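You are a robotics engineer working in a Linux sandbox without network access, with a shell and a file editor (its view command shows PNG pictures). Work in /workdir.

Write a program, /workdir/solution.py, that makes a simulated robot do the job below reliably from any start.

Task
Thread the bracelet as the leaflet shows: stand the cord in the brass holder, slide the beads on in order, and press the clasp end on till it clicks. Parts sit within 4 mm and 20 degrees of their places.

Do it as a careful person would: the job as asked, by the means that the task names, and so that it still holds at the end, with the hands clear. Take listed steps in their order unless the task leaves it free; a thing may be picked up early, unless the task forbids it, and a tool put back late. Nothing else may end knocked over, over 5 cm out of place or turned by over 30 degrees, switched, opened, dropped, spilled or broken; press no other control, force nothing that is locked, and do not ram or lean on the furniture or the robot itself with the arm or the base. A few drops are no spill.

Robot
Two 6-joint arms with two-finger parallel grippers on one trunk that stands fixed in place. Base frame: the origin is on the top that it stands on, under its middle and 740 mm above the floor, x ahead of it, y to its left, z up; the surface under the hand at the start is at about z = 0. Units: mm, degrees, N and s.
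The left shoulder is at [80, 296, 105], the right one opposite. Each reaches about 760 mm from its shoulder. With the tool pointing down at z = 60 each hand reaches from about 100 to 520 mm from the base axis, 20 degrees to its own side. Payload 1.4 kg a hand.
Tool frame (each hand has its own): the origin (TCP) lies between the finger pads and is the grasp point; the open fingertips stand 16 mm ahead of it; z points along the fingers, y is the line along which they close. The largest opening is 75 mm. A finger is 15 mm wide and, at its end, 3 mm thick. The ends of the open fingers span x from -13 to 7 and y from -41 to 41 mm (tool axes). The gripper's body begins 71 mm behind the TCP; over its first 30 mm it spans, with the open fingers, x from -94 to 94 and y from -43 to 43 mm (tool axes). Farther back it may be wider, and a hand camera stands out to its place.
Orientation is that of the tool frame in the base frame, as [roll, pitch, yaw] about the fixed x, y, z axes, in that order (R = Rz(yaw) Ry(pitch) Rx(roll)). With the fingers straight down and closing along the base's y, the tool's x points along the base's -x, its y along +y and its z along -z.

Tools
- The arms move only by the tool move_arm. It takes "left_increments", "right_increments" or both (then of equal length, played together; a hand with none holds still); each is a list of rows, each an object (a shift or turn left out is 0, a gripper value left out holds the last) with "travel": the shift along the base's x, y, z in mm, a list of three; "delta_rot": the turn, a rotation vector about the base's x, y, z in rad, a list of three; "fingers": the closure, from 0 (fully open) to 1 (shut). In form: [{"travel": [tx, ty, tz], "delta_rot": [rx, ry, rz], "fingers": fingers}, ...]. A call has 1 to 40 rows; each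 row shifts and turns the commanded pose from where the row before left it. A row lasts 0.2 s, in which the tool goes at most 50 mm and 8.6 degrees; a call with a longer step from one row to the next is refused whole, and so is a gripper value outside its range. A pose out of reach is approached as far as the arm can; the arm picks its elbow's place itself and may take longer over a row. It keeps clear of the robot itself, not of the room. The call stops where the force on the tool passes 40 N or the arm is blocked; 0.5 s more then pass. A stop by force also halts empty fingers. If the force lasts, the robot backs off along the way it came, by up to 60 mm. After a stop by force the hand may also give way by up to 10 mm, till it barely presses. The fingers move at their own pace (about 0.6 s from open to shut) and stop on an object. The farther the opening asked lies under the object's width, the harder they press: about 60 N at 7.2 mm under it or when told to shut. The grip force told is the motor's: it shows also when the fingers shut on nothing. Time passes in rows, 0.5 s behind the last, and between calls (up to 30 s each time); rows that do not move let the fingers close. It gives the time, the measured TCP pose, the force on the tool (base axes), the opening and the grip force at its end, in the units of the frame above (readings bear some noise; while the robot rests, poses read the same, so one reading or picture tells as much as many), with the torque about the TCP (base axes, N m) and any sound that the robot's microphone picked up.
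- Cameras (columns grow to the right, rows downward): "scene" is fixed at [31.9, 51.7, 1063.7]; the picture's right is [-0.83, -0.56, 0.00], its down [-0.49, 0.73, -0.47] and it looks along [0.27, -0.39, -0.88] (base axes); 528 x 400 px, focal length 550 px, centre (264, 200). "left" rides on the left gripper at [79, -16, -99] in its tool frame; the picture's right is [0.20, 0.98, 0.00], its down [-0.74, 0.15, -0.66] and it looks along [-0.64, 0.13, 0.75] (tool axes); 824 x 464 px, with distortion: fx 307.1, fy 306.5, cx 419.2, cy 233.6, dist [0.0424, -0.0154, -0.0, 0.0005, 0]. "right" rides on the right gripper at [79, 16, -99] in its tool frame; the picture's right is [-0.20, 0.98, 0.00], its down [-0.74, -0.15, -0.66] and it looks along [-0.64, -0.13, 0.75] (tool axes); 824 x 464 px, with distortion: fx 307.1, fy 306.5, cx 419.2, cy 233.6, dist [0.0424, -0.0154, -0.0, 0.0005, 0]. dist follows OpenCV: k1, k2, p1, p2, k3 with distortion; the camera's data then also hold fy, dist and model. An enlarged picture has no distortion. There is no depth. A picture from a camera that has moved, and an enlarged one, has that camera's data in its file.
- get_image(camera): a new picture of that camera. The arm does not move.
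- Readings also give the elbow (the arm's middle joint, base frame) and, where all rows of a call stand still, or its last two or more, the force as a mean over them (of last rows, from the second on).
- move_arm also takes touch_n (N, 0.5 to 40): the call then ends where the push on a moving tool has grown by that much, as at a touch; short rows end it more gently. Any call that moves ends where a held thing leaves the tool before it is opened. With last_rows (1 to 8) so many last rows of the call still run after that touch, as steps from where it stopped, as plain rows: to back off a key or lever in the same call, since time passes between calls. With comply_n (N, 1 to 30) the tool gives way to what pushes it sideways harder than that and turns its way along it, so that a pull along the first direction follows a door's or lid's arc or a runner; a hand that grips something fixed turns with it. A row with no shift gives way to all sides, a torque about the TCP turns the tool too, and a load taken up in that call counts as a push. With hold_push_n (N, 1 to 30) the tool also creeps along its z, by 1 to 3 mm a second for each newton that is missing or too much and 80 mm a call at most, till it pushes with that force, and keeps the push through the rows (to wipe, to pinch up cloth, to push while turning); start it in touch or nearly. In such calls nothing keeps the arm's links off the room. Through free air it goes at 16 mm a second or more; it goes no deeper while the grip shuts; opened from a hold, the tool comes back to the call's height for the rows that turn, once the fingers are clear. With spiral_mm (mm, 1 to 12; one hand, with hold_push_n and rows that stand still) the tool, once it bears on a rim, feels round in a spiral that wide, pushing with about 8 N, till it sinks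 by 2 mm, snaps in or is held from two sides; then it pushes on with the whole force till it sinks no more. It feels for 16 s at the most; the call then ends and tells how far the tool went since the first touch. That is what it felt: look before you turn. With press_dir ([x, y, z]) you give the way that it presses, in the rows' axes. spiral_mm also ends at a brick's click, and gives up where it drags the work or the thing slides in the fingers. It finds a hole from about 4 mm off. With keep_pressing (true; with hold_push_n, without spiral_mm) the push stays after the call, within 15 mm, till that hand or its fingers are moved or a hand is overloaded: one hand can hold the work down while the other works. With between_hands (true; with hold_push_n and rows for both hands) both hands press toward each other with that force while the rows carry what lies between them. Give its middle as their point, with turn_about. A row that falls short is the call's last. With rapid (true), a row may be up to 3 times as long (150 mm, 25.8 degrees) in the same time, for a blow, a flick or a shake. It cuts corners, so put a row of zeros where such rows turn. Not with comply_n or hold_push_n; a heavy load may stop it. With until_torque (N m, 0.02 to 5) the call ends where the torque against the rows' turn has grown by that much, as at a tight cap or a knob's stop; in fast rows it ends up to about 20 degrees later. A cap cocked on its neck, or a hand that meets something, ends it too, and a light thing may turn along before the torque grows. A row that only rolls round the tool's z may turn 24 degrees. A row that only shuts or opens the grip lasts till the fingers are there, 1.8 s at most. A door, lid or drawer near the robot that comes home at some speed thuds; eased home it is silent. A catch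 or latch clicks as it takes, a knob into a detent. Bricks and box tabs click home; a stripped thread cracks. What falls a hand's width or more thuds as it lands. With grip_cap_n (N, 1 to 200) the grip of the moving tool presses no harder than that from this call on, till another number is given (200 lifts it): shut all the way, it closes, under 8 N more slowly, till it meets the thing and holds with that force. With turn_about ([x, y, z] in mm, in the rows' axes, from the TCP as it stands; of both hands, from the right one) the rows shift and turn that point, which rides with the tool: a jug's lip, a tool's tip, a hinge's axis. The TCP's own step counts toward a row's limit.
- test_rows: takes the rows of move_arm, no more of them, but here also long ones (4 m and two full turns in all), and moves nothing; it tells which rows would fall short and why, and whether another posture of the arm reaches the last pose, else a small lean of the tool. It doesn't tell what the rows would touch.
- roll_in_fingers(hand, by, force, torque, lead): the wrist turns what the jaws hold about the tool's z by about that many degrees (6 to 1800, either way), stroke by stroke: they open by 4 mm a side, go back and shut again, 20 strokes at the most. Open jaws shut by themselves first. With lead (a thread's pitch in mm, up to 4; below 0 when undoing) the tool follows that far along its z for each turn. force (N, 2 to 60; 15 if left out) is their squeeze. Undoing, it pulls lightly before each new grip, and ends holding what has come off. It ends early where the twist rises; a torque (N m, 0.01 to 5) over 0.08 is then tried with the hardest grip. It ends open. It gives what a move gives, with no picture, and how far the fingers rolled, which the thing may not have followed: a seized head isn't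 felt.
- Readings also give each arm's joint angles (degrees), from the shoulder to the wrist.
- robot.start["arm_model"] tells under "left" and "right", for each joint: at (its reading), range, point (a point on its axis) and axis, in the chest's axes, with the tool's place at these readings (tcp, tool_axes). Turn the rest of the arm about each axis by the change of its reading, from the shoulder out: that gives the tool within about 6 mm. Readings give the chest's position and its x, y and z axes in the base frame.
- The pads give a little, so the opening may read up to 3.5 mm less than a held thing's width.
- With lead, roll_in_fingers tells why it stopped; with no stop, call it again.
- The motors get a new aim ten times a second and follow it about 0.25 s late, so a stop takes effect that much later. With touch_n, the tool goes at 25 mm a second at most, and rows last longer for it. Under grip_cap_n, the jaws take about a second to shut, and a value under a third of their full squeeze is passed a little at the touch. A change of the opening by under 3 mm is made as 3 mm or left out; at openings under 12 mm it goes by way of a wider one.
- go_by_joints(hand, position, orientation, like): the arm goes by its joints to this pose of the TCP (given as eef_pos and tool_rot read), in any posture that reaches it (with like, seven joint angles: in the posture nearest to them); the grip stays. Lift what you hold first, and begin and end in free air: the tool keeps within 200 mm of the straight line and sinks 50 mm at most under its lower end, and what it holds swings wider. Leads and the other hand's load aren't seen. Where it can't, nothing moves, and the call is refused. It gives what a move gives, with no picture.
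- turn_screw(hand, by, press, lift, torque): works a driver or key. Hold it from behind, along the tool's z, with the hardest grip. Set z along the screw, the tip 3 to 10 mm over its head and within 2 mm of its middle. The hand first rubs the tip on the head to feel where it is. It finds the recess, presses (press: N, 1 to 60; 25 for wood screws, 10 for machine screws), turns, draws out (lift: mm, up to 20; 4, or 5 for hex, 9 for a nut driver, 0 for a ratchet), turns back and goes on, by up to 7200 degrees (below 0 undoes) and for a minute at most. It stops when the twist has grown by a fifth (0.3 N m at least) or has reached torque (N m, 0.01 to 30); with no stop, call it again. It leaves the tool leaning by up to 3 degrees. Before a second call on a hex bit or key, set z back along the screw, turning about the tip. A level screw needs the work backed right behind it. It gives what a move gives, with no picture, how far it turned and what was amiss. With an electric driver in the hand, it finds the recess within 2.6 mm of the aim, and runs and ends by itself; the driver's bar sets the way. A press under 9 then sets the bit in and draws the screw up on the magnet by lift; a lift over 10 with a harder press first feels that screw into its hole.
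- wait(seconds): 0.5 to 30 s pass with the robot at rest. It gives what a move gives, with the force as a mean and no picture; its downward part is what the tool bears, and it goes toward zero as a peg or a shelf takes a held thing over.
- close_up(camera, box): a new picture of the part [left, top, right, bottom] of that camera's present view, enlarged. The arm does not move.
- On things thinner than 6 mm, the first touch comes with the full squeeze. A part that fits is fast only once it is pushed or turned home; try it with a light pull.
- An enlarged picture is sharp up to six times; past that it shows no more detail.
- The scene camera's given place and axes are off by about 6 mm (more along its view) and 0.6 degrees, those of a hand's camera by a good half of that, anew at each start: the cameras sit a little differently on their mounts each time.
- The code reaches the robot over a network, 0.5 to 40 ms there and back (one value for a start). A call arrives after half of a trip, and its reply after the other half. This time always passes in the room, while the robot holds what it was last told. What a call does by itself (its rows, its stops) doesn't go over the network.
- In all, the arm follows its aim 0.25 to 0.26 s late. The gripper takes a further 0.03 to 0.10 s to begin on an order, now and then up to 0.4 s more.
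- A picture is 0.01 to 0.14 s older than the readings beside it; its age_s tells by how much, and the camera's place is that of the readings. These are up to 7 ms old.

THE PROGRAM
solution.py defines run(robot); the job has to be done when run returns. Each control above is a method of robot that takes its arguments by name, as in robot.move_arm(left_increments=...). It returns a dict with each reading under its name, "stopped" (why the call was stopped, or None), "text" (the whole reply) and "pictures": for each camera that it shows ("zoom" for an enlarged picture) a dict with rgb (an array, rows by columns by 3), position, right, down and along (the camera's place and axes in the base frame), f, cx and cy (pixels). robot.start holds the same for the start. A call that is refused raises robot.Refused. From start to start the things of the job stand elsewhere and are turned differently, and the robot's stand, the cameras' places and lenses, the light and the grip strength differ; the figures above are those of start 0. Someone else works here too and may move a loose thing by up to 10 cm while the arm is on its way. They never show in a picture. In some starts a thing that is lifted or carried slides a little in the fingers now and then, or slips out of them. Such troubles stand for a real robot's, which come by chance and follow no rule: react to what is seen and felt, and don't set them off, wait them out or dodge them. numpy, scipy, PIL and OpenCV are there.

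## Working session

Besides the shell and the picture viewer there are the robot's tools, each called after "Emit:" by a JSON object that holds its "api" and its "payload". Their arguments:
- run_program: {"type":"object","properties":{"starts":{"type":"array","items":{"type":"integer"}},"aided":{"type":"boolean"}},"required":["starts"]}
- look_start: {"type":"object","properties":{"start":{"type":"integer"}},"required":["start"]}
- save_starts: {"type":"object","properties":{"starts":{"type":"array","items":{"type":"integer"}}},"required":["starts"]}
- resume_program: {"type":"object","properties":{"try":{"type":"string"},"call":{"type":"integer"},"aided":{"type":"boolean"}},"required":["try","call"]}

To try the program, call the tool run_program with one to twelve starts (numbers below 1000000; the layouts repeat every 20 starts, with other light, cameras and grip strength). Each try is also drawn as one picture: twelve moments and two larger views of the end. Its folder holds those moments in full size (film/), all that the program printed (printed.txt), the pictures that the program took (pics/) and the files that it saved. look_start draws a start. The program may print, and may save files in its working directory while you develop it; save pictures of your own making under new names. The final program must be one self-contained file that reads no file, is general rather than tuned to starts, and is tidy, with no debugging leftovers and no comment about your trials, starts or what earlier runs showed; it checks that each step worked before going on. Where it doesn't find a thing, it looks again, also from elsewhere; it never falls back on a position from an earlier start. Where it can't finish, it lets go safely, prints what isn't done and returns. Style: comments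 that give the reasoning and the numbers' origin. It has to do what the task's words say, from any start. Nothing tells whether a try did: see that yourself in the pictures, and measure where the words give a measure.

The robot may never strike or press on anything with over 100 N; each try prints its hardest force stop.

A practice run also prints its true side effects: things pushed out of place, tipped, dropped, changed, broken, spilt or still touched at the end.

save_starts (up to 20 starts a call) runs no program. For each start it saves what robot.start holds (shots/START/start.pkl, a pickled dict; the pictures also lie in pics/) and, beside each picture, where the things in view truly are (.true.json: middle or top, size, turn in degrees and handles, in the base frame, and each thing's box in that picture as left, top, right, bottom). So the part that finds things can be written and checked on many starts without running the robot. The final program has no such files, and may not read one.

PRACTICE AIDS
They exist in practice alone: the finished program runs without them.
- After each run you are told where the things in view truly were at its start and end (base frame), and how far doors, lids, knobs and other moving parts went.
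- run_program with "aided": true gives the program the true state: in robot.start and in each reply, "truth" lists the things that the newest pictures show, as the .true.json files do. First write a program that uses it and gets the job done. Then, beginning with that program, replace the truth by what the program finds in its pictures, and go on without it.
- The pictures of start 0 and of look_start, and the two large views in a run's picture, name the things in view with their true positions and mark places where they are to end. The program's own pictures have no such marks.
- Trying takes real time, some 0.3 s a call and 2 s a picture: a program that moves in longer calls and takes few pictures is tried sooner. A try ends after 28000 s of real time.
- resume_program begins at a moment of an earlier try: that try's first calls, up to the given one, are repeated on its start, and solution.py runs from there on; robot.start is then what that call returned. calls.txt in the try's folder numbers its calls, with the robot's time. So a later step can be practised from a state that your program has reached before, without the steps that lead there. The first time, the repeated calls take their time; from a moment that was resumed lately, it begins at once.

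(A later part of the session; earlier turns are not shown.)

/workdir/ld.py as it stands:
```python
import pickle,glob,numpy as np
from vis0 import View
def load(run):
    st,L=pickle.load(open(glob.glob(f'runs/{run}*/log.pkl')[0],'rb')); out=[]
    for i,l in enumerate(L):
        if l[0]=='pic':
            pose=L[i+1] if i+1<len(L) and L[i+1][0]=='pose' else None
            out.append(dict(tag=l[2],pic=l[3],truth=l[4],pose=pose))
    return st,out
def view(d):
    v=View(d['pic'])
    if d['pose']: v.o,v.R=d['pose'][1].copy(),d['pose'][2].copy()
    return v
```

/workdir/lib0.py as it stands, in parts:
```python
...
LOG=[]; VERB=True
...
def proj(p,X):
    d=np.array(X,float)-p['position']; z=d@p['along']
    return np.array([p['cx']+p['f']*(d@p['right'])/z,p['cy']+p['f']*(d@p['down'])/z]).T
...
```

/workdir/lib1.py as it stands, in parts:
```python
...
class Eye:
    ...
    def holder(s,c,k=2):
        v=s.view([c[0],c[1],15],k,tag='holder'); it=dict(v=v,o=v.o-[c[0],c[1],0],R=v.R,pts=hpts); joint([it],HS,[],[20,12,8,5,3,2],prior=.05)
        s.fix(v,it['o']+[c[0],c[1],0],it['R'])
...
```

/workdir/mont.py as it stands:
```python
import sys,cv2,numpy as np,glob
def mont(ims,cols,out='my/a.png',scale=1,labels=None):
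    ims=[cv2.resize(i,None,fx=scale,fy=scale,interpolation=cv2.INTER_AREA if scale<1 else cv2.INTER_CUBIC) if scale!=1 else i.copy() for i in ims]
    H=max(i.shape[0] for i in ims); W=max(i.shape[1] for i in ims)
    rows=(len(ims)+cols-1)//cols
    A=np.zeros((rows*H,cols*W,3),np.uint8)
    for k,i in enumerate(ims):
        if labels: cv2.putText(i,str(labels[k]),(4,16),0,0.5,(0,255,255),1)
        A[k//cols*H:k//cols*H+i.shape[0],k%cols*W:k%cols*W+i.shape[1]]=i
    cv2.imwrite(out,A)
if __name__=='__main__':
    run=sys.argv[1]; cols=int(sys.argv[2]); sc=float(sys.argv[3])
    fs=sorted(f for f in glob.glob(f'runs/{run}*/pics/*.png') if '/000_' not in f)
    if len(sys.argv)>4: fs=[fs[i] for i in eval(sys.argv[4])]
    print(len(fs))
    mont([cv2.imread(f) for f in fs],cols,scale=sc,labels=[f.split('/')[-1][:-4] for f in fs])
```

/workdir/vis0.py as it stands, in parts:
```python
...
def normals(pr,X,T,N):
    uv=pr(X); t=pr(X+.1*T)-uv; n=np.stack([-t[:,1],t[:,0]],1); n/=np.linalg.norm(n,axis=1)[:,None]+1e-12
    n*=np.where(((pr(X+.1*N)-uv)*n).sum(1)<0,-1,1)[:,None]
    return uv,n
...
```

```bash
cd /workdir
cat > p1.py <<'E'
import cv2
import numpy as np
from scipy.spatial.transform import Rotation

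X, Y, Z = np.eye(3)


def turn(w):
    """The matrix of a rotation vector (rad)."""
    return cv2.Rodrigues(np.asarray(w, float))[0]


def turn_z(degrees):
    return turn(Z * np.radians(degrees))


def rotvec(R):
    return Rotation.from_matrix(R).as_rotvec()


def unit(v):
    return v / (np.linalg.norm(v, axis=-1, keepdims=True) + 1e-12)


def bearing(v):
    return np.degrees(np.arctan2(v[1], v[0]))


class Pose:
    """A rigid placement; a @ b composes two, a(points) moves points."""

    def __init__(self, p=(0, 0, 0), R=np.eye(3)):
        self.p, self.R = np.array(p, float), np.array(R, float)

    def __call__(self, points):
        return np.asarray(points, float) @ self.R.T + self.p

    def __matmul__(self, other):
        return Pose(self(other.p), self.R @ other.R)

    def inv(self):
        return Pose(-self.p @ self.R, self.R.T)

    def moved(self, shift=0, spin=(0, 0, 0)):
        return Pose(self.p + shift, turn(spin) @ self.R)


def oval(a, b, z, power=3.0, count=72):
    """A superellipse with half axes a and b at height z."""
    t = (np.arange(count) + 0.5) * 2 * np.pi / count
    c, s = np.cos(t), np.sin(t)
    r = (abs(c) ** power + abs(s) ** power) ** (-1 / power)
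    return np.stack([a * r * c, b * r * s, np.full(count, z)], 1)


def around(loop, step):
    """Evenly spaced points on a closed polygon, with its direction at each."""
    edge = np.roll(loop, -1, 0) - loop
    ends = np.cumsum(np.linalg.norm(edge, axis=1))
    at = np.arange(step / 2, ends[-1], step)
    i = np.searchsorted(ends, at)
    along = unit(edge[i])
    return loop[i] + edge[i] - along * (ends[i] - at)[:, None], along


class Solid:
    """A convex body, known by its silhouette and by the rims drawn on its two end faces."""

    def __init__(self, skin, top=(), bottom=(), step=0.5):
        self.skin, self.step = np.vstack(skin), step
        self.rims = [(rim, 1) for rim in top] + [(rim, -1) for rim in bottom]

    def silhouette(self, eye):
        ahead = unit(self.skin.mean(0) - eye)
        side = unit(np.cross(ahead, np.eye(3)[np.argmin(abs(ahead))]))
        rays = (self.skin - eye) @ np.array([side, np.cross(ahead, side), ahead]).T
        flat = (1000 * rays[:, :2] / rays[:, 2:]).astype('f4')
        return self.skin[cv2.convexHull(flat, returnPoints=False)[:, 0]]

    def outline(self, eye):
        """Points and directions of the edges seen from eye (all in the body's frame)."""
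        loops = [self.silhouette(eye)]
        loops += [rim for rim, side in self.rims if unit(eye - rim[0])[2] * side > 0.15]
        parts = [around(loop, self.step) for loop in loops]
        return np.vstack([p for p, _ in parts]), np.vstack([d for _, d in parts])


class View:
    """A picture, freed of distortion, and the pose of the camera that took it."""

    def __init__(self, picture):
        self.rgb, self.f = picture['rgb'], picture['f']
        self.centre = np.array([picture['cx'], picture['cy']])
        self.size = np.array(self.rgb.shape[1::-1])
        if picture.get('dist') is not None:
            cx, cy = self.centre - 0.5
            lens = np.array([[self.f, 0, cx], [0, picture['fy'], cy], [0, 0, 1]])
            ideal = np.array([[self.f, 0, cx], [0, self.f, cy], [0, 0, 1]])
            maps = cv2.initUndistortRectifyMap(lens, np.array(picture['dist']), None, ideal,
                                               tuple(self.size), cv2.CV_32FC1)
            self.rgb = cv2.remap(self.rgb, *maps, cv2.INTER_CUBIC, borderMode=cv2.BORDER_REPLICATE)
        self.smooth = cv2.GaussianBlur(self.rgb.astype('f4'), (0, 0), 0.8)
        axes = np.array([picture['right'], picture['down'], picture['along']]).T
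        self.pose = Pose(picture['position'], Rotation.from_matrix(axes).as_matrix())

    def project(self, points):
        d = self.pose.inv()(points)
        return self.centre + self.f * d[..., :2] / np.maximum(d[..., 2:], 1)

    def shows(self, uv, margin=4):
        return ((uv > margin) & (uv < self.size - margin)).all(-1)

    def scale(self, point):
        """Pixels per millimetre at that point."""
        return self.f / max(self.pose.inv()(point)[2], 1)

    def sample(self, uv, image=None):
        uv = (uv - 0.5).astype('f4')
        return cv2.remap(self.smooth if image is None else image, uv[..., 0], uv[..., 1],
                         cv2.INTER_LINEAR, borderMode=cv2.BORDER_REPLICATE)

    def outline(self, shape, pose, keep=None):
        """The shape's edges in this picture: points in space, pixels and pixel normals."""
        points, along = shape.outline(pose.inv()(self.pose.p))
        points, along = pose(points), along @ pose.R.T
        uv = self.project(points)
        tangent = unit(self.project(points + 0.05 * along) - uv)
        ok = self.shows(uv) & (True if keep is None else keep(points))
        return points[ok], uv[ok], tangent[ok, ::-1] * [-1, 1]

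    def edges(self, uv, normal, reach):
        """Along each normal: how far off the likeliest edge lies (pixels), and how clear it is."""
        t = np.arange(-np.ceil(reach) - 1.5, np.ceil(reach) + 1.6, 0.5)
        line = uv[:, None] + t[:, None] * normal[:, None]
        tangent = normal[:, None, ::-1] * [-1, 1]
        profile = sum(self.sample(line + k * tangent) for k in (-2, 0, 2)) / 3
        slope = np.linalg.norm(profile[:, 2:] - profile[:, :-2], axis=2)
        before, mid, after, t = slope[:, :-2], slope[:, 1:-1], slope[:, 2:], t[2:-2]
        # Clear edges count alike, however bright: a glint must not outbid the true rim.
        clear = mid / (mid + 8) * (mid >= after) * (mid > before) * (mid > 2)
        pick = np.arange(len(uv)), (clear * np.exp(-0.5 * (t / reach) ** 2)).argmax(1)
        a, b, c = before[pick], mid[pick], after[pick]
        return t[pick[1]] + 0.25 * (a - c) / np.minimum(a - 2 * b + c, -1e-6), clear[pick]

    def fit(self, shape, pose, shift, spin, reaches=(8, 5, 3, 2, 2), keep=None, prior=None):
        """Draws the pose onto the edges; returns it and the share of the outline found.

        shift (mm) and spin (degrees) tell how far, along and about the base axes, the truth
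        may lie from the prior pose."""
        prior = prior or pose
        trust = np.diag(1 / np.r_[np.ones(3) * shift, np.radians(np.ones(3) * spin)] ** 2)
        share = 0
        for reach in reaches:
            points, uv, normal = self.outline(shape, pose, keep)
            if len(uv) < 12:
                return pose, 0
            miss, clear = self.edges(uv, normal, reach)
            d = self.pose.inv()(points)
            slant = -(normal * d[:, :2]).sum(1) / d[:, 2]
            pull = (np.c_[normal, slant] * self.f / d[:, 2:]) @ self.pose.R.T
            J = np.c_[pull, np.cross(points - pose.p, pull)]
            drift = np.r_[pose.p - prior.p, rotvec(pose.R @ prior.R.T)]
            noise, step = max(0.6, reach / 4), np.zeros(6)
            for _ in range(6):
                # Neighbouring edge points err alike, so a whole outline counts as 40 readings.
                weight = 40 / len(uv) * clear / (noise ** 2 + (miss - J @ step) ** 2)
                step = np.linalg.solve(J.T * weight @ J + trust, J.T * weight @ miss - trust @ drift)
            pose = pose.moved(step[:3], step[3:])
            share = np.mean((abs(miss - J @ step) < 1) * np.minimum(2 * clear, 1))
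        return pose, share

    def search(self, shape, poses, reach, grain, keep=None):
        """Slides each pose up to reach (mm) across the picture; returns (score, pose), best first.

        Only the direction of edges is compared, in cells of grain mm, so that colour, light and
        reflections matter little."""
        k = min(1, 1 / (grain * self.scale(poses[0].p)))
        small = cv2.resize(self.smooth, None, fx=k, fy=k, interpolation=cv2.INTER_AREA)
        gx, gy = (cv2.Sobel(small, -1, *d, scale=1 / 8) for d in ((1, 0), (0, 1)))
        field = np.dstack([(gx * gx - gy * gy).sum(2), 2 * (gx * gy).sum(2)])
        field /= (gx * gx + gy * gy).sum(2)[..., None] + 30
        r = int(reach * self.scale(poses[0].p) * k) + 1
        field = cv2.copyMakeBorder(field, *[2 * r] * 4, cv2.BORDER_CONSTANT)
        found = []
        for pose in poses:
            _, uv, normal = self.outline(shape, pose, keep)
            if len(uv) < 12:
                continue
            cells = (uv * k).astype(int) + 2 * r
            low, high = cells.min(0), cells.max(0) + 1
            stamp = np.zeros((*(high - low)[::-1], 2), 'f4')
            np.add.at(stamp, tuple((cells - low).T[::-1]),
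                      np.c_[normal[:, 0] ** 2 - normal[:, 1] ** 2, 2 * normal.prod(1)] / len(uv))
            window = field[low[1] - r:high[1] + r, low[0] - r:high[0] + r]
            _, score, _, at = cv2.minMaxLoc(cv2.matchTemplate(window, stamp, cv2.TM_CCORR))
            shift = self.pose.R[:, :2] @ (np.array(at) - r) / (k * self.scale(pose.p))
            found.append((score, pose.moved(shift)))
        return sorted(found, key=lambda f: -f[0])
E
cat > shp.py <<'E'
from p1 import *
from ld import load
from mont import mont
from scipy.optimize import least_squares
np.set_printoptions(precision=2,suppress=True,linewidth=200)
def V(d):
    v=View(d['pic'])
    if d['pose']: v.pose=Pose(d['pose'][1],d['pose'][2])
    return v
def draw(v,shape,pose,keep=None,crop=None,k=1,im=None,col=(0,255,0)):
    _,uv,n=v.outline(shape,pose,keep)
    im=cv2.resize(v.rgb[:,:,::-1],None,fx=k,fy=k,interpolation=cv2.INTER_CUBIC) if im is None else im
    for p in uv: cv2.circle(im,tuple(int(x) for x in (p*k-.5)*16),14,col,-1,cv2.LINE_AA,4)
    if crop:
        c=(v.project(pose.p)*k).astype(int); c=np.clip(c,crop,np.array(im.shape[1::-1])-crop); im=im[c[1]-crop:c[1]+crop,c[0]-crop:c[0]+crop]
    return im
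E
cat > t8.py <<'E'
from shp import *
st,P=load('008')
def barrel(s):
    zs=np.sin(np.linspace(-np.pi/2,np.pi/2,15))
    skin=[oval(s['a']-s['d']*abs(z)**s['p'],s['b']-s['d']*abs(z)**s['p'],z*s['h']/2,s['n']) for z in zs]
    rims=lambda z:[oval(s['ha'],s['hb'],z,s['hn']),oval(s['a']-s['d'],s['b']-s['d'],z,s['n'])]
    return Solid(skin,rims(s['h']/2),rims(-s['h']/2))
S={'spacer':dict(a=7.5,b=5.5,h=9,d=.6,p=8),'teal':dict(a=9,b=7,h=13,d=1.6,p=2.5),'red':dict(a=9,b=7,h=13,d=1.6,p=2.5),'gold':dict(a=8,b=6,h=11,d=1,p=2.5),'crystal':dict(a=7.5,b=5.5,h=20,d=.6,p=20),'clasp':dict(a=7.5,b=5.5,h=16,d=.8,p=16,ha=3.3,hb=3.3,hn=2)}
ims=[]
for name,s in S.items():
    s={**dict(ha=5.75,hb=4,hn=3,n=3),**s}; items=[]
    for d in P:
        if not isinstance(d['tag'],str) and d['tag'][0] in('far','hover','at') and d['tag'][1]==name:
            v=V(d); c=d['tag'][2]; sc,pose=v.search(barrel(s),[Pose(c,turn_z(d['tag'][3]+a)) for a in range(-90,90,10)],6,.3)[0]
            ray=unit(pose.p-v.pose.p); pose=pose.moved(ray*(4+s['h']/2-pose.p[2])/ray[2])
            items.append([v,pose,c,d['tag'][3]]); print(name,d['tag'][0],round(sc,2),pose.p-c,bearing(pose.R[:,0])-d['tag'][3])
    keys=list(s); h0=s['h']
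    for reach in (6,4,3,2,2,2,2):
        obs=[]
        for v,pose,_,_ in items:
            _,uv,n=v.outline(barrel(s),pose); m,cl=v.edges(uv,n,reach); obs.append((uv+m[:,None]*n,n,cl))
        from scipy.spatial import cKDTree
        def upd(x):
            s2={k:s[k]+x[i]*(5 if k=='p' else 1) for i,k in enumerate(keys)}
            return s2,[it[1].moved([*x[len(keys)+4*j:][:2],(s2['h']-s['h'])/2+x[len(keys)+4*j+3]],Z*x[len(keys)+4*j+2]/10) for j,it in enumerate(items)]
        def res(x):
            s2,ps=upd(x); sh=barrel(s2); sh.step=.1; r=[]
            for (v,_,_,_),p,(tg,n,cl) in zip(items,ps,obs):
                _,uv,nn=v.outline(sh,p); i=cKDTree(uv).query(tg)[1]; r.append(((uv[i]-tg)*nn[i]).sum(1)*np.sign((nn[i]*n).sum(1))*np.sqrt(cl))
            return np.concatenate(r+[x*.3,[(p.p[2]-4-s2['h']/2)*3 for p in ps]])
        def jac(x):
            return np.array([(res(x+.02*e)-res(x-.02*e))/.04 for e in np.eye(len(x))]).T
        sol=least_squares(res,np.zeros(len(keys)+4*len(items)),jac=jac,loss='cauchy',f_scale=max(.5,reach/4),max_nfev=3)
        s,ps=upd(sol.x)
        for it,p in zip(items,ps): it[1]=p
    print(name,{k:round(float(x),2) for k,x in s.items()},np.median(abs(sol.fun)))
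    for v,p,c,y in items: print('   ',p.p-c,bearing(p.R[:,0])-y)
    ims.append(draw(items[1][0],barrel(s),items[1][1],k=2,crop=300))
mont(ims,3)
E
python3 t8.py
```

```text
spacer far 0.86 [-0.35 -0.63  0.  ] 0.0
spacer hover 0.85 [-0.98 -0.66  0.  ] 0.0
spacer at 0.85 [-0.04 -0.61  0.  ] 0.0
spacer {'ha': 5.89, 'hb': 3.94, 'hn': 3.05, 'n': 2.94, 'a': 7.46, 'b': 5.55, 'h': 8.91, 'd': 0.4, 'p': 8.73} 0.2032930682604411
    [-0.75 -0.75  0.32] -0.07798339960716305
    [-0.89 -0.72  0.07] 0.22641853489984953
    [ 0.32 -0.57 -0.23] -0.10863416361976874
teal far 0.81 [0.93 1.54 0.  ] -1.4210854715202004e-14
teal hover 0.78 [0.67 1.02 0.  ] -1.4210854715202004e-14
teal at 0.81 [0.14 1.27 0.  ] -1.4210854715202004e-14
teal {'ha': 5.87, 'hb': 3.94, 'hn': 3.06, 'n': 3.09, 'a': 8.93, 'b': 7.1, 'h': 12.91, 'd': 1.2, 'p': 4.03} 0.239821279586246
    [ 0.83  1.5  -0.06] 0.38963623170924677
    [0.23 1.11 0.1 ] 0.34615477712034703
    [ 0.63  1.13 -0.21] 0.30088163133369505
red far 0.73 [0.25 0.93 0.  ] 0.0
red hover 0.76 [-0.04  0.6   0.  ] 0.0
red at 0.77 [-0.01  0.61  0.  ] 0.0
red {'ha': 5.93, 'hb': 4.0, 'hn': 2.98, 'n': 3.03, 'a': 8.97, 'b': 7.19, 'h': 12.93, 'd': 1.18, 'p': 4.19} 0.30074014061163523
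    [ 0.45  0.76 -0.53] 0.40862255521818724
    [-0.17  0.67  0.1 ] -0.3879222964197737
    [ 1.27  0.85 -0.55] -0.673133803339752
gold far 0.94 [-0.79 -0.53  0.  ] 0.0
gold hover 0.92 [-1.07 -0.51  0.  ] 0.0
gold at 0.95 [-0.07 -0.3   0.  ] 0.0
gold {'ha': 5.88, 'hb': 4.01, 'hn': 2.99, 'n': 3.02, 'a': 8.0, 'b': 6.09, 'h': 10.88, 'd': 0.79, 'p': 2.22} 0.13817763234036498
    [-0.91 -0.59  0.24] -0.09625933074397608
    [-0.83 -0.66 -0.01] -0.012789409691208675
    [ 0.07 -0.34 -0.11] 0.12864643949285437
crystal far 0.69 [ 0.75 -0.21  0.  ] 0.0
crystal hover 0.67 [0.49 0.06 0.  ] -10.0
crystal at 0.7 [-0.01 -0.3   0.  ] 0.0
crystal {'ha': 5.86, 'hb': 3.93, 'hn': 3.0, 'n': 3.03, 'a': 7.6, 'b': 5.67, 'h': 19.77, 'd': 0.38, 'p': 29.0} 0.21034476496869742
    [-0.23 -0.17  1.09] -0.39329488316616334
    [-0.04 -0.38  0.53] -0.3282797196827545
    [-0.02 -0.4   0.1 ] -0.5581580166710296
clasp far 0.69 [1.17 0.38 0.  ] 0.0
clasp hover 0.78 [1.11 0.44 0.  ] -10.000000000000014
clasp at 0.86 [1.42 0.42 0.  ] 0.0
clasp {'ha': 3.27, 'hb': 3.27, 'hn': 2.0, 'n': 3.07, 'a': 7.46, 'b': 5.51, 'h': 15.99, 'd': 0.53, 'p': 30.87} 0.16923041721974716
    [0.37 0.51 0.78] -0.18457727485063913
    [ 1.35  0.57 -0.15] -0.595952886606625
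    [ 1.19  0.54 -0.01] -0.2838149849421683
```

View /workdir/my/a.png

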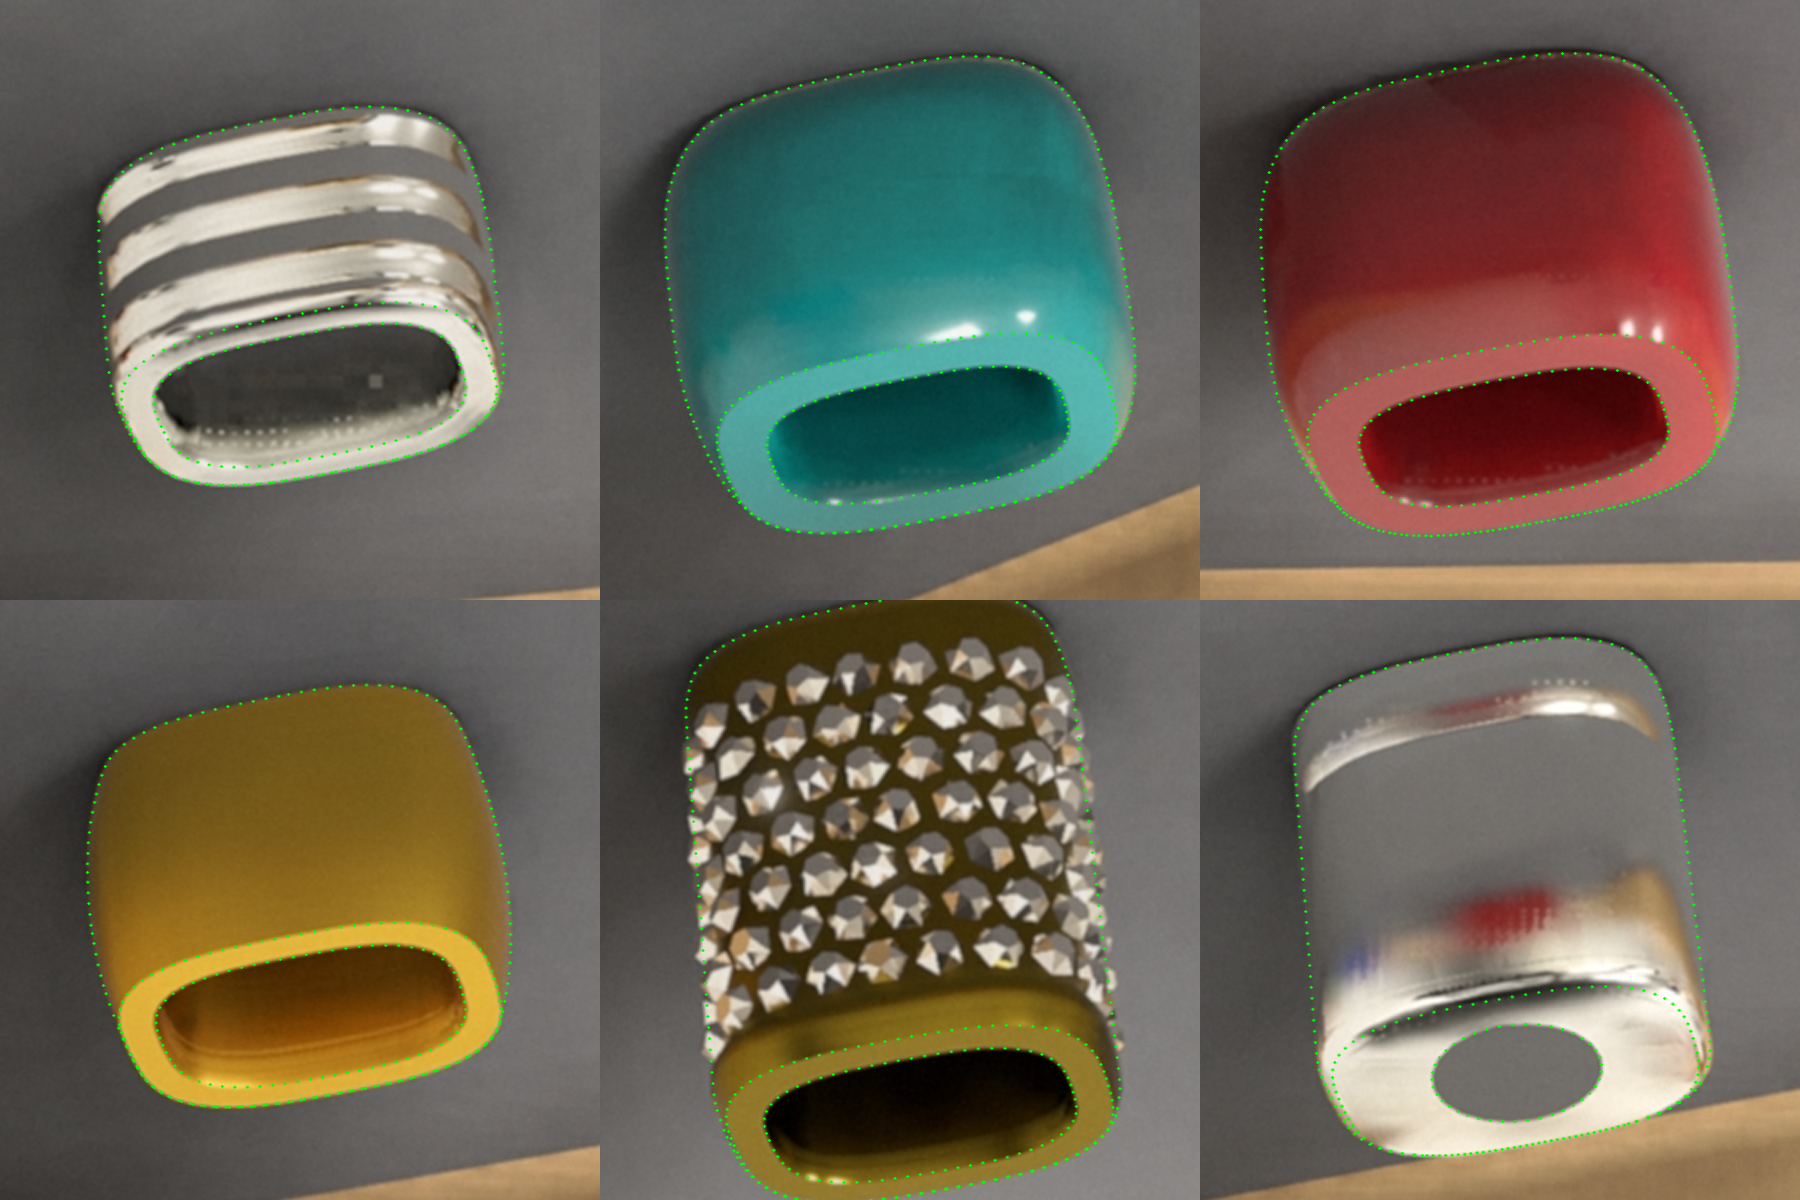

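```bash
cd /workdir && cat > p1b.py <<'E'


def barrel(a, b, height, taper, power, crease=True, cap=None):
    """A bead about its middle: its wall draws in by taper toward both ends."""
    skin = [oval(a - taper * abs(z) ** power, b - taper * abs(z) ** power, z * height / 2)
            for z in np.sin(np.linspace(-np.pi / 2, np.pi / 2, 15))]
    bottom, top = [[oval(*HOLE, z)] + [oval(a - taper, b - taper, z)] * crease
                   for z in (-height / 2, height / 2)]
    solid = Solid(skin, [oval(cap, cap, height / 2, 2)] if cap else top, bottom)
    solid.half = np.array([a, b, height / 2])
    return solid


HOLE = 5.9, 3.97
CERAMIC = barrel(8.95, 7.12, 12.92, 1.19, 4.1)
CAST = barrel(8.02, 6.1, 10.9, 0.8, 2.2)
SHAPES = {'teal': CERAMIC, 'red': CERAMIC, 'blue': CERAMIC, 'gold': CAST, 'copper': CAST,
          'spacer': barrel(7.47, 5.55, 8.93, 0.4, 8.7, crease=False),
          'crystal': barrel(7.6, 5.67, 19.9, 0.38, 29),
          'clasp': barrel(7.47, 5.52, 16.0, 0.53, 30, crease=False, cap=3.27)}
E
cat > t9.py <<'E'
from shp import *
from scipy.spatial import cKDTree
exec(open('p1b.py').read())
st,P=load('008')
def cord(s):
    top=oval(s['ta'],s['tb'],0,s['n'])
    return Solid([top,oval(s['a'],s['b'],-s['c'],s['n']),oval(s['a'],s['b'],-100,s['n'])],[top])
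s=dict(a=5,b=3.1,ta=4,tb=2.1,c=1.2,n=3); items=[]; ims=[]; held={}
for d in P:
    if isinstance(d['tag'],str): continue
    k,name=d['tag'][:2]; v=V(d); tool=Pose(d['pose'][3],d['pose'][4]); sh=SHAPES[name]
    keep=lambda X: tool.inv()(X)[:,1]<sh.half[0]-1.5+ymid
    if k=='at':
        sc,p=v.search(sh,[Pose(d['tag'][2],turn_z(d['tag'][3]))],4,.3)[0]; p,q=v.fit(sh,p,3,3); held=tool.inv()@p; last=p; ymid=0
        print(name,k,round(q,2),held.p,np.degrees(rotvec(p.R@turn_z(-d['tag'][3]))))
    elif k in('grip','lift','over'):
        p=tool@held
        sc,p=v.search(sh,[p],3,.3)[0]; ymid=(tool.inv()@p).p[1]; p,q=v.fit(sh,p,3,3,keep=keep); held=tool.inv()@p
        print(name,k,round(q,2),held.p,np.degrees(rotvec(p.R@turn_z(-d['tag'][3] if k!='over' else 90))),end=' ')
        if k=='over':
            tb=min([t for t in d['truth'] if name in t['name']],key=lambda t:-t['centre'][2]); tc=[t for t in d['truth'] if 'bracelet cord' in t['name']][0]
            tip=np.array([*tc['centre'][:2],210])-tb['centre']+p.p
            sc,c=v.search(cord(s),[Pose(tip,turn_z(90))],4,.3)[0]; c,q=v.fit(cord(s),c,[.01,3,3],2); print(round(q,2),c.p-tip,np.degrees(rotvec(c.R@turn_z(-90))),end='')
            if p.p[2]-sh.half[2]-c.p[2]>3.5: items.append([v,c,tip,p,sh,keep])
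        print()
keys=list(s)
for reach in (6,4,3,2,2,2):
    obs=[]
    for v,pose,*_ in items:
        _,uv,n=v.outline(cord(s),pose); m,cl=v.edges(uv,n,reach); obs.append((uv+m[:,None]*n,n,cl))
    def upd(x):
        s2={k:s[k]+x[i] for i,k in enumerate(keys)}
        return s2,[it[1].moved(x[len(keys)+6*j:][:3],x[len(keys)+6*j+3:][:3]/30) for j,it in enumerate(items)]
    def res(x):
        s2,ps=upd(x); sh=cord(s2); sh.step=.15; r=[]
        for (v,*_),p,(tg,n,cl) in zip(items,ps,obs):
            _,uv,nn=v.outline(sh,p); i=cKDTree(uv).query(tg)[1]; r.append(((uv[i]-tg)*nn[i]).sum(1)*np.sign((nn[i]*n).sum(1))*np.sqrt(cl))
        return np.concatenate(r+[x*.1,[10*np.mean([p.p[0]-it[2][0] for p,it in zip(ps,items)])]]+[rotvec(p.R@turn_z(-90))*20 for p in ps])
    jac=lambda x:np.array([(res(x+.02*e)-res(x-.02*e))/.04 for e in np.eye(len(x))]).T
    sol=least_squares(res,np.zeros(len(keys)+6*len(items)),jac=jac,loss='cauchy',f_scale=max(.5,reach/4),max_nfev=3)
    s,ps=upd(sol.x)
    for it,p in zip(items,ps): it[1]=p
print({k:round(float(x),3) for k,x in s.items()},np.median(abs(sol.fun)))
for v,c,tip,p,sh,keep in items: print(c.p-tip,np.degrees(rotvec(c.R@turn_z(-90))))
for v,c,tip,p,sh,keep in items[::2][:6]: ims.append(draw(v,sh,p,im=draw(v,cord(s),c,k=1.3),k=1.3)[:,230:830])
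mont(ims,3)
E
time python3 t9.py
```

```text
spacer at 0.86 [ 3.16 -0.39 13.73] [-0.01  0.4  -0.05]
spacer grip 0.73 [ 3.75  1.83 13.42] [-0.34  0.37 -1.43] 
spacer lift 0.71 [ 2.87  1.5  14.89] [-1.97 -2.81 -3.68] 
spacer over 0.7 [ 2.98  0.98 14.6 ] [-3.01 -3.42 -4.98] 0.67 [-0.32 -1.96 -0.03] [-0.69 -0.5  -1.23]
spacer over 0.74 [ 2.49  1.08 14.94] [-3.19 -2.07 -5.57] 0.62 [-0.32 -0.58 -0.36] [-0.58 -0.46  0.3 ]
spacer over 0.7 [ 2.65  1.06 14.86] [-3.14 -2.45 -5.82] 0.68 [-0.37 -0.78 -0.37] [-0.58 -0.24 -1.09]
spacer over 0.69 [ 2.43  0.97 15.01] [-2.99 -2.59 -5.4 ] 0.67 [-0.21 -0.78 -0.37] [-0.67 -0.62 -1.38]
teal at 0.9 [ 3.53  2.27 14.54] [-0.24 -0.02 -0.11]
teal grip 0.83 [ 2.2   0.77 14.03] [-0.48  0.02 -0.78] 
teal lift 0.88 [ 2.34  0.98 14.1 ] [-0.3   0.45 -0.24] 
teal over 0.92 [ 0.66  0.94 16.7 ] [-0.28  3.16  0.64] 0.67 [ 0.31 -0.12  0.81] [ 0.03 -1.5   0.09]
teal over 0.85 [ 2.66  1.45 13.51] [-0.37  0.47 -0.01] 0.5 [-0.42 -0.44 -1.11] [ 0.6   0.53 -0.24]
gold at 0.99 [ 4.39 -0.77 13.6 ] [-0.18  0.1  -0.25]
gold grip 0.94 [ 3.52  1.34 13.22] [-0.21  0.19 -0.51] 
gold lift 0.89 [ 3.92  2.1  12.33] [-0.21  0.89  0.27] 
gold over 0.87 [ 4.06  1.66 12.65] [0.26 0.84 0.37] 0.99 [ 0.05 -0.22  0.09] [-0.9  -0.13 -1.37]
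gold over 0.88 [ 3.92  1.5  12.35] [0.17 0.41 0.44] 0.84 [ 0.26 -0.29  0.7 ] [-0.81  0.34 -1.12]
gold over 0.85 [ 4.29  1.68 12.52] [0.17 0.81 1.05] 0.45 [-0.69  0.16 -2.03] [-0.93 -1.26 -0.84]
gold over 0.86 [ 4.33  1.41 12.46] [0.13 0.9  1.01] 0.56 [-0.58  0.2  -1.8 ] [-0.98 -3.52 -3.54]
red at 0.92 [ 3.27  0.61 13.76] [0.18 0.17 0.12]
red grip 0.88 [ 2.5   1.97 13.04] [0.04 0.27 0.09] 
red lift 0.91 [ 2.45  2.01 13.45] [0.27 0.65 0.41] 
red over 0.9 [ 1.61  1.22 15.45] [-0.43  1.9  -0.35] 0.98 [ 0.21 -0.03  0.69] [ 0.36 -1.49 -0.59]
red over 0.82 [ 2.63  1.52 13.11] [-0.48 -0.02 -0.81] 0.7 [ 0.31 -0.27  0.79] [ 0.63 -0.8  -0.17]
red over 0.86 [ 2.62  1.82 13.23] [-0.37  0.23 -0.52] 0.42 [-0.67  0.39 -2.11] [ 0.52 -4.12 -0.64]
red over 0.84 [ 2.65  1.64 13.23] [-0.38  0.24 -0.48] 0.42 [-0.67  0.4  -2.13] [ 0.39 -4.54 -0.62]
crystal at 0.82 [ 2.28 -1.01 14.36] [0.32 0.03 0.33]
crystal grip 0.85 [ 1.98  2.04 14.04] [0.26 0.03 0.37] 
crystal lift 0.82 [ 2.15  1.96 13.68] [0.05 0.39 0.56] 
crystal over 0.73 [ 2.69  1.38 13.35] [-1.37 -0.12 -1.86] 0.99 [ 0.31 -0.11  0.79] [-0.85 -0.   -0.89]
crystal over 0.77 [ 2.73  1.4  12.92] [-0.49  0.12 -1.02] 0.54 [0.   0.27 0.02] [-0.69 -0.77 -0.12]
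crystal over 0.76 [ 3.49  1.58 12.28] [-0.28 -0.77 -0.71] 0.62 [-0.   -0.02  0.39] [-0.89 -0.28  1.31]
crystal over 0.62 [ 3.87  1.61 11.81] [-0.06  0.64 -0.27] 0.8 [0.31 0.04 1.08] [-1.02 -0.97 -1.6 ]
clasp at 0.93 [ 2.36  1.21 16.12] [-0.04  0.03 -0.27]
clasp grip 0.94 [ 1.69  1.76 15.6 ] [-0.2  -0.07 -0.54] 
clasp lift 0.88 [ 1.59  1.38 15.74] [0.   0.32 0.18] 
clasp over 0.96 [ 0.67  1.22 17.69] [-0.76  0.41  0.26] 0.88 [ 0.16 -0.5   0.59] [-0.   -0.69 -0.01]
clasp over 0.91 [ 1.57  1.19 16.01] [-0.43  0.66 -0.65] 0.72 [ 0.16 -0.28  1.06] [-0.12 -1.12 -1.56]
clasp over 0.86 [ 1.79  0.99 15.68] [-0.46  0.65 -0.69] 0.73 [ 0.27 -0.31  0.99] [-0.09 -0.99 -0.63]
clasp over 0.88 [ 1.53  1.03 16.01] [-0.52  0.64 -0.99] 0.72 [ 0.21 -0.24  1.02] [-0.16 -1.13 -1.43]
{'a': 4.982, 'b': 2.891, 'ta': 4.027, 'tb': 2.07, 'c': 1.126, 'n': 3.291} 0.06898406634696334
[-2.29 -1.46  1.32] [-0.61 -0.08 -1.54]
[-2.16 -0.42  0.74] [-0.63  0.12 -1.65]
[-2.83 -0.25  1.25] [-0.61 -0.03 -1.55]
[-1.61  0.16  2.12] [ 0.02 -1.33 -0.96]
[ 0.59 -0.58 -1.85] [-0.37 -3.03 -0.79]
[ 0.52 -0.3  -0.22] [-0.87  0.07 -1.19]
[ 0.88 -0.41  0.31] [-0.81  0.37 -1.1 ]
[ 1.21 -0.18 -3.17] [-1.04 -0.66 -1.05]
[ 0.36  0.11 -2.35] [-1.14 -2.74 -4.41]
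[-0.02 -0.    0.83] [ 0.37 -1.36 -0.68]
[ 1.92 -0.52 -0.21] [ 0.4  -1.08 -0.51]
[ 1.8   0.12 -3.51] [ 0.52 -0.71 -0.38]
[ 1.63  0.15 -3.44] [ 0.3  -1.83 -0.19]
[ 1.05 -0.24  0.26] [-0.81  0.2  -0.89]
[-0.24  0.02  0.56] [-0.92 -0.42  3.91]
[-0.23  0.16  1.44] [-1.18 -1.29 -2.89]
[-0.75 -0.36  1.23] [-0.01 -0.57 -0.26]
real	0m42.236s
user	0m43.610s
sys	0m0.196s
```

View /workdir/my/a.png

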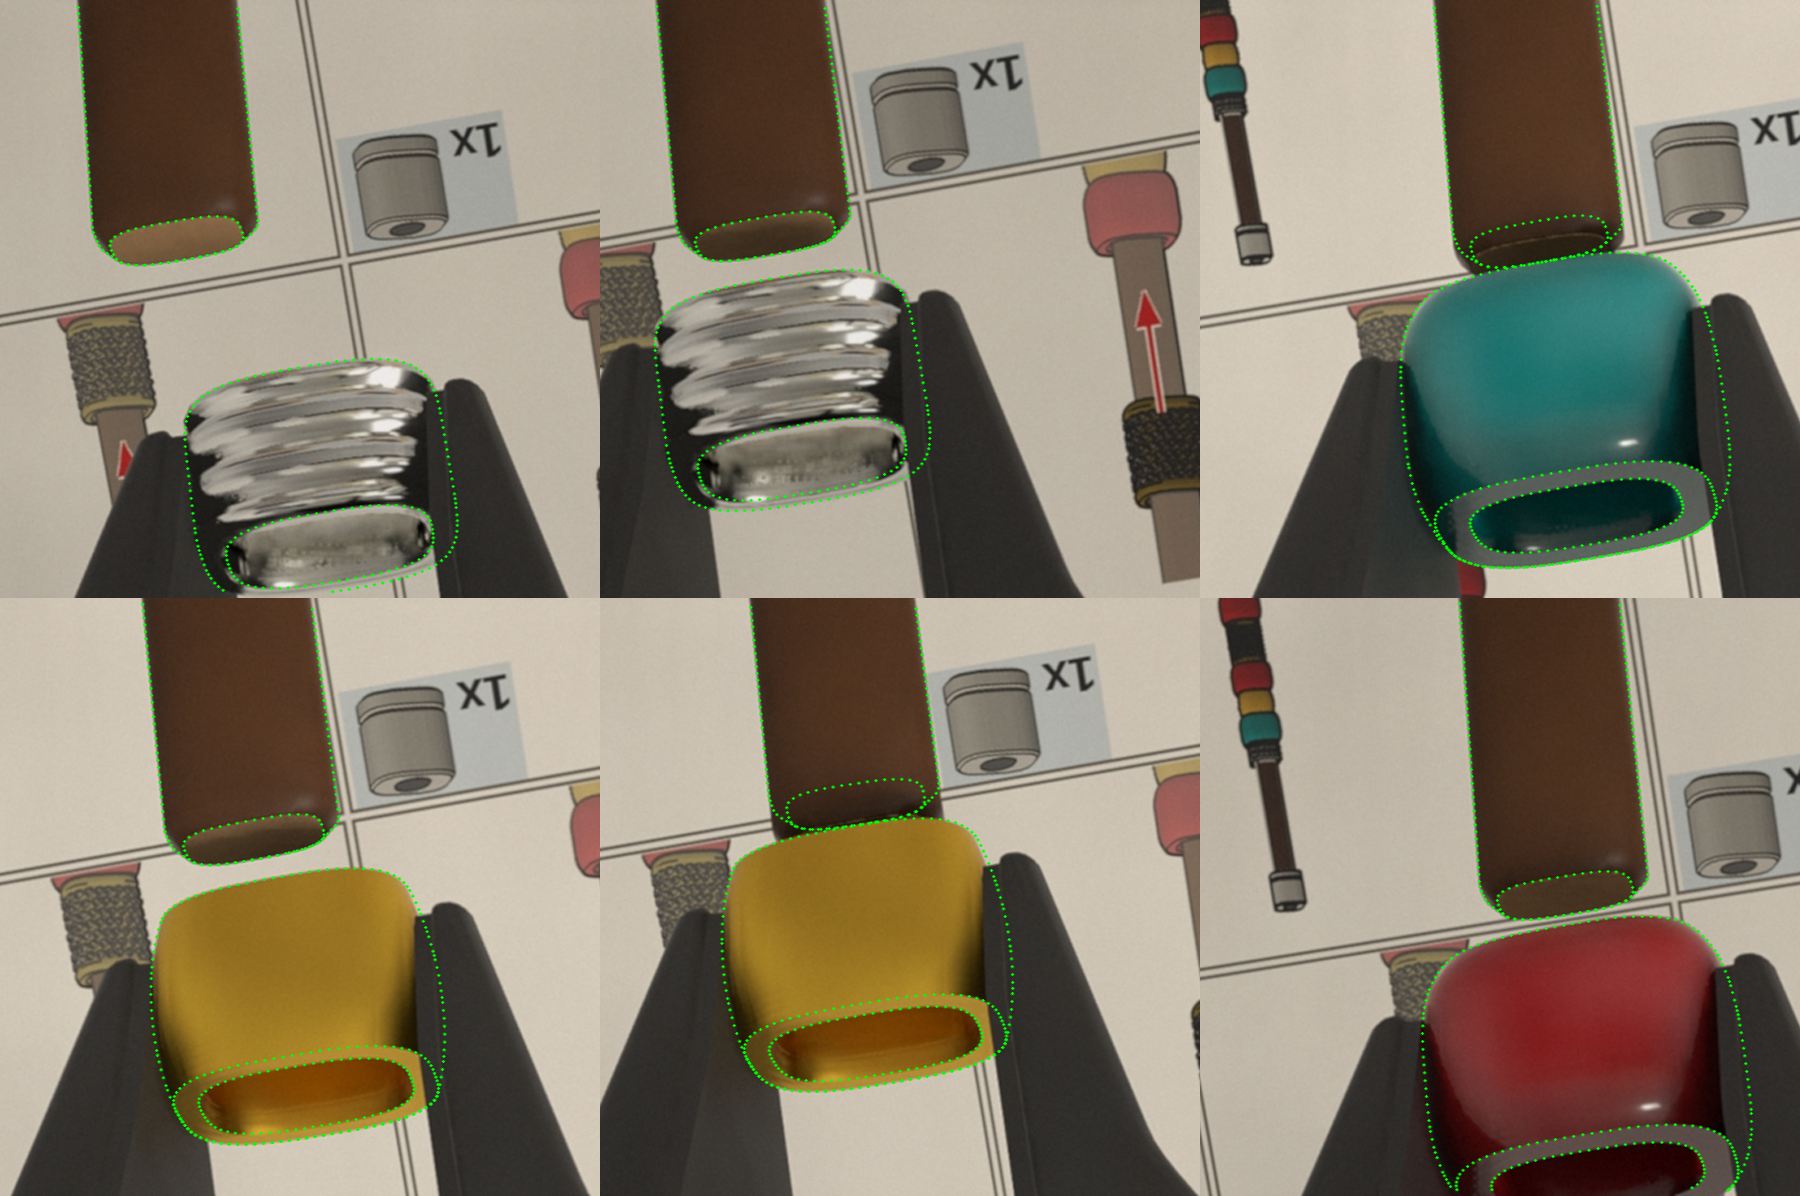

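```bash
cd /workdir
python3 - <<'E'
from shp import *
ims=[]
for s in (0,6,12,17):
    st,P=load(f'01[12]_start{s}')
    ims+=[View(d['pic']).rgb[:,:,::-1] for d in P if d['tag'][0]=='survey' and d['tag'][1]>=0]
mont(ims,3,scale=.75)
E
```

```text
(no output)
```

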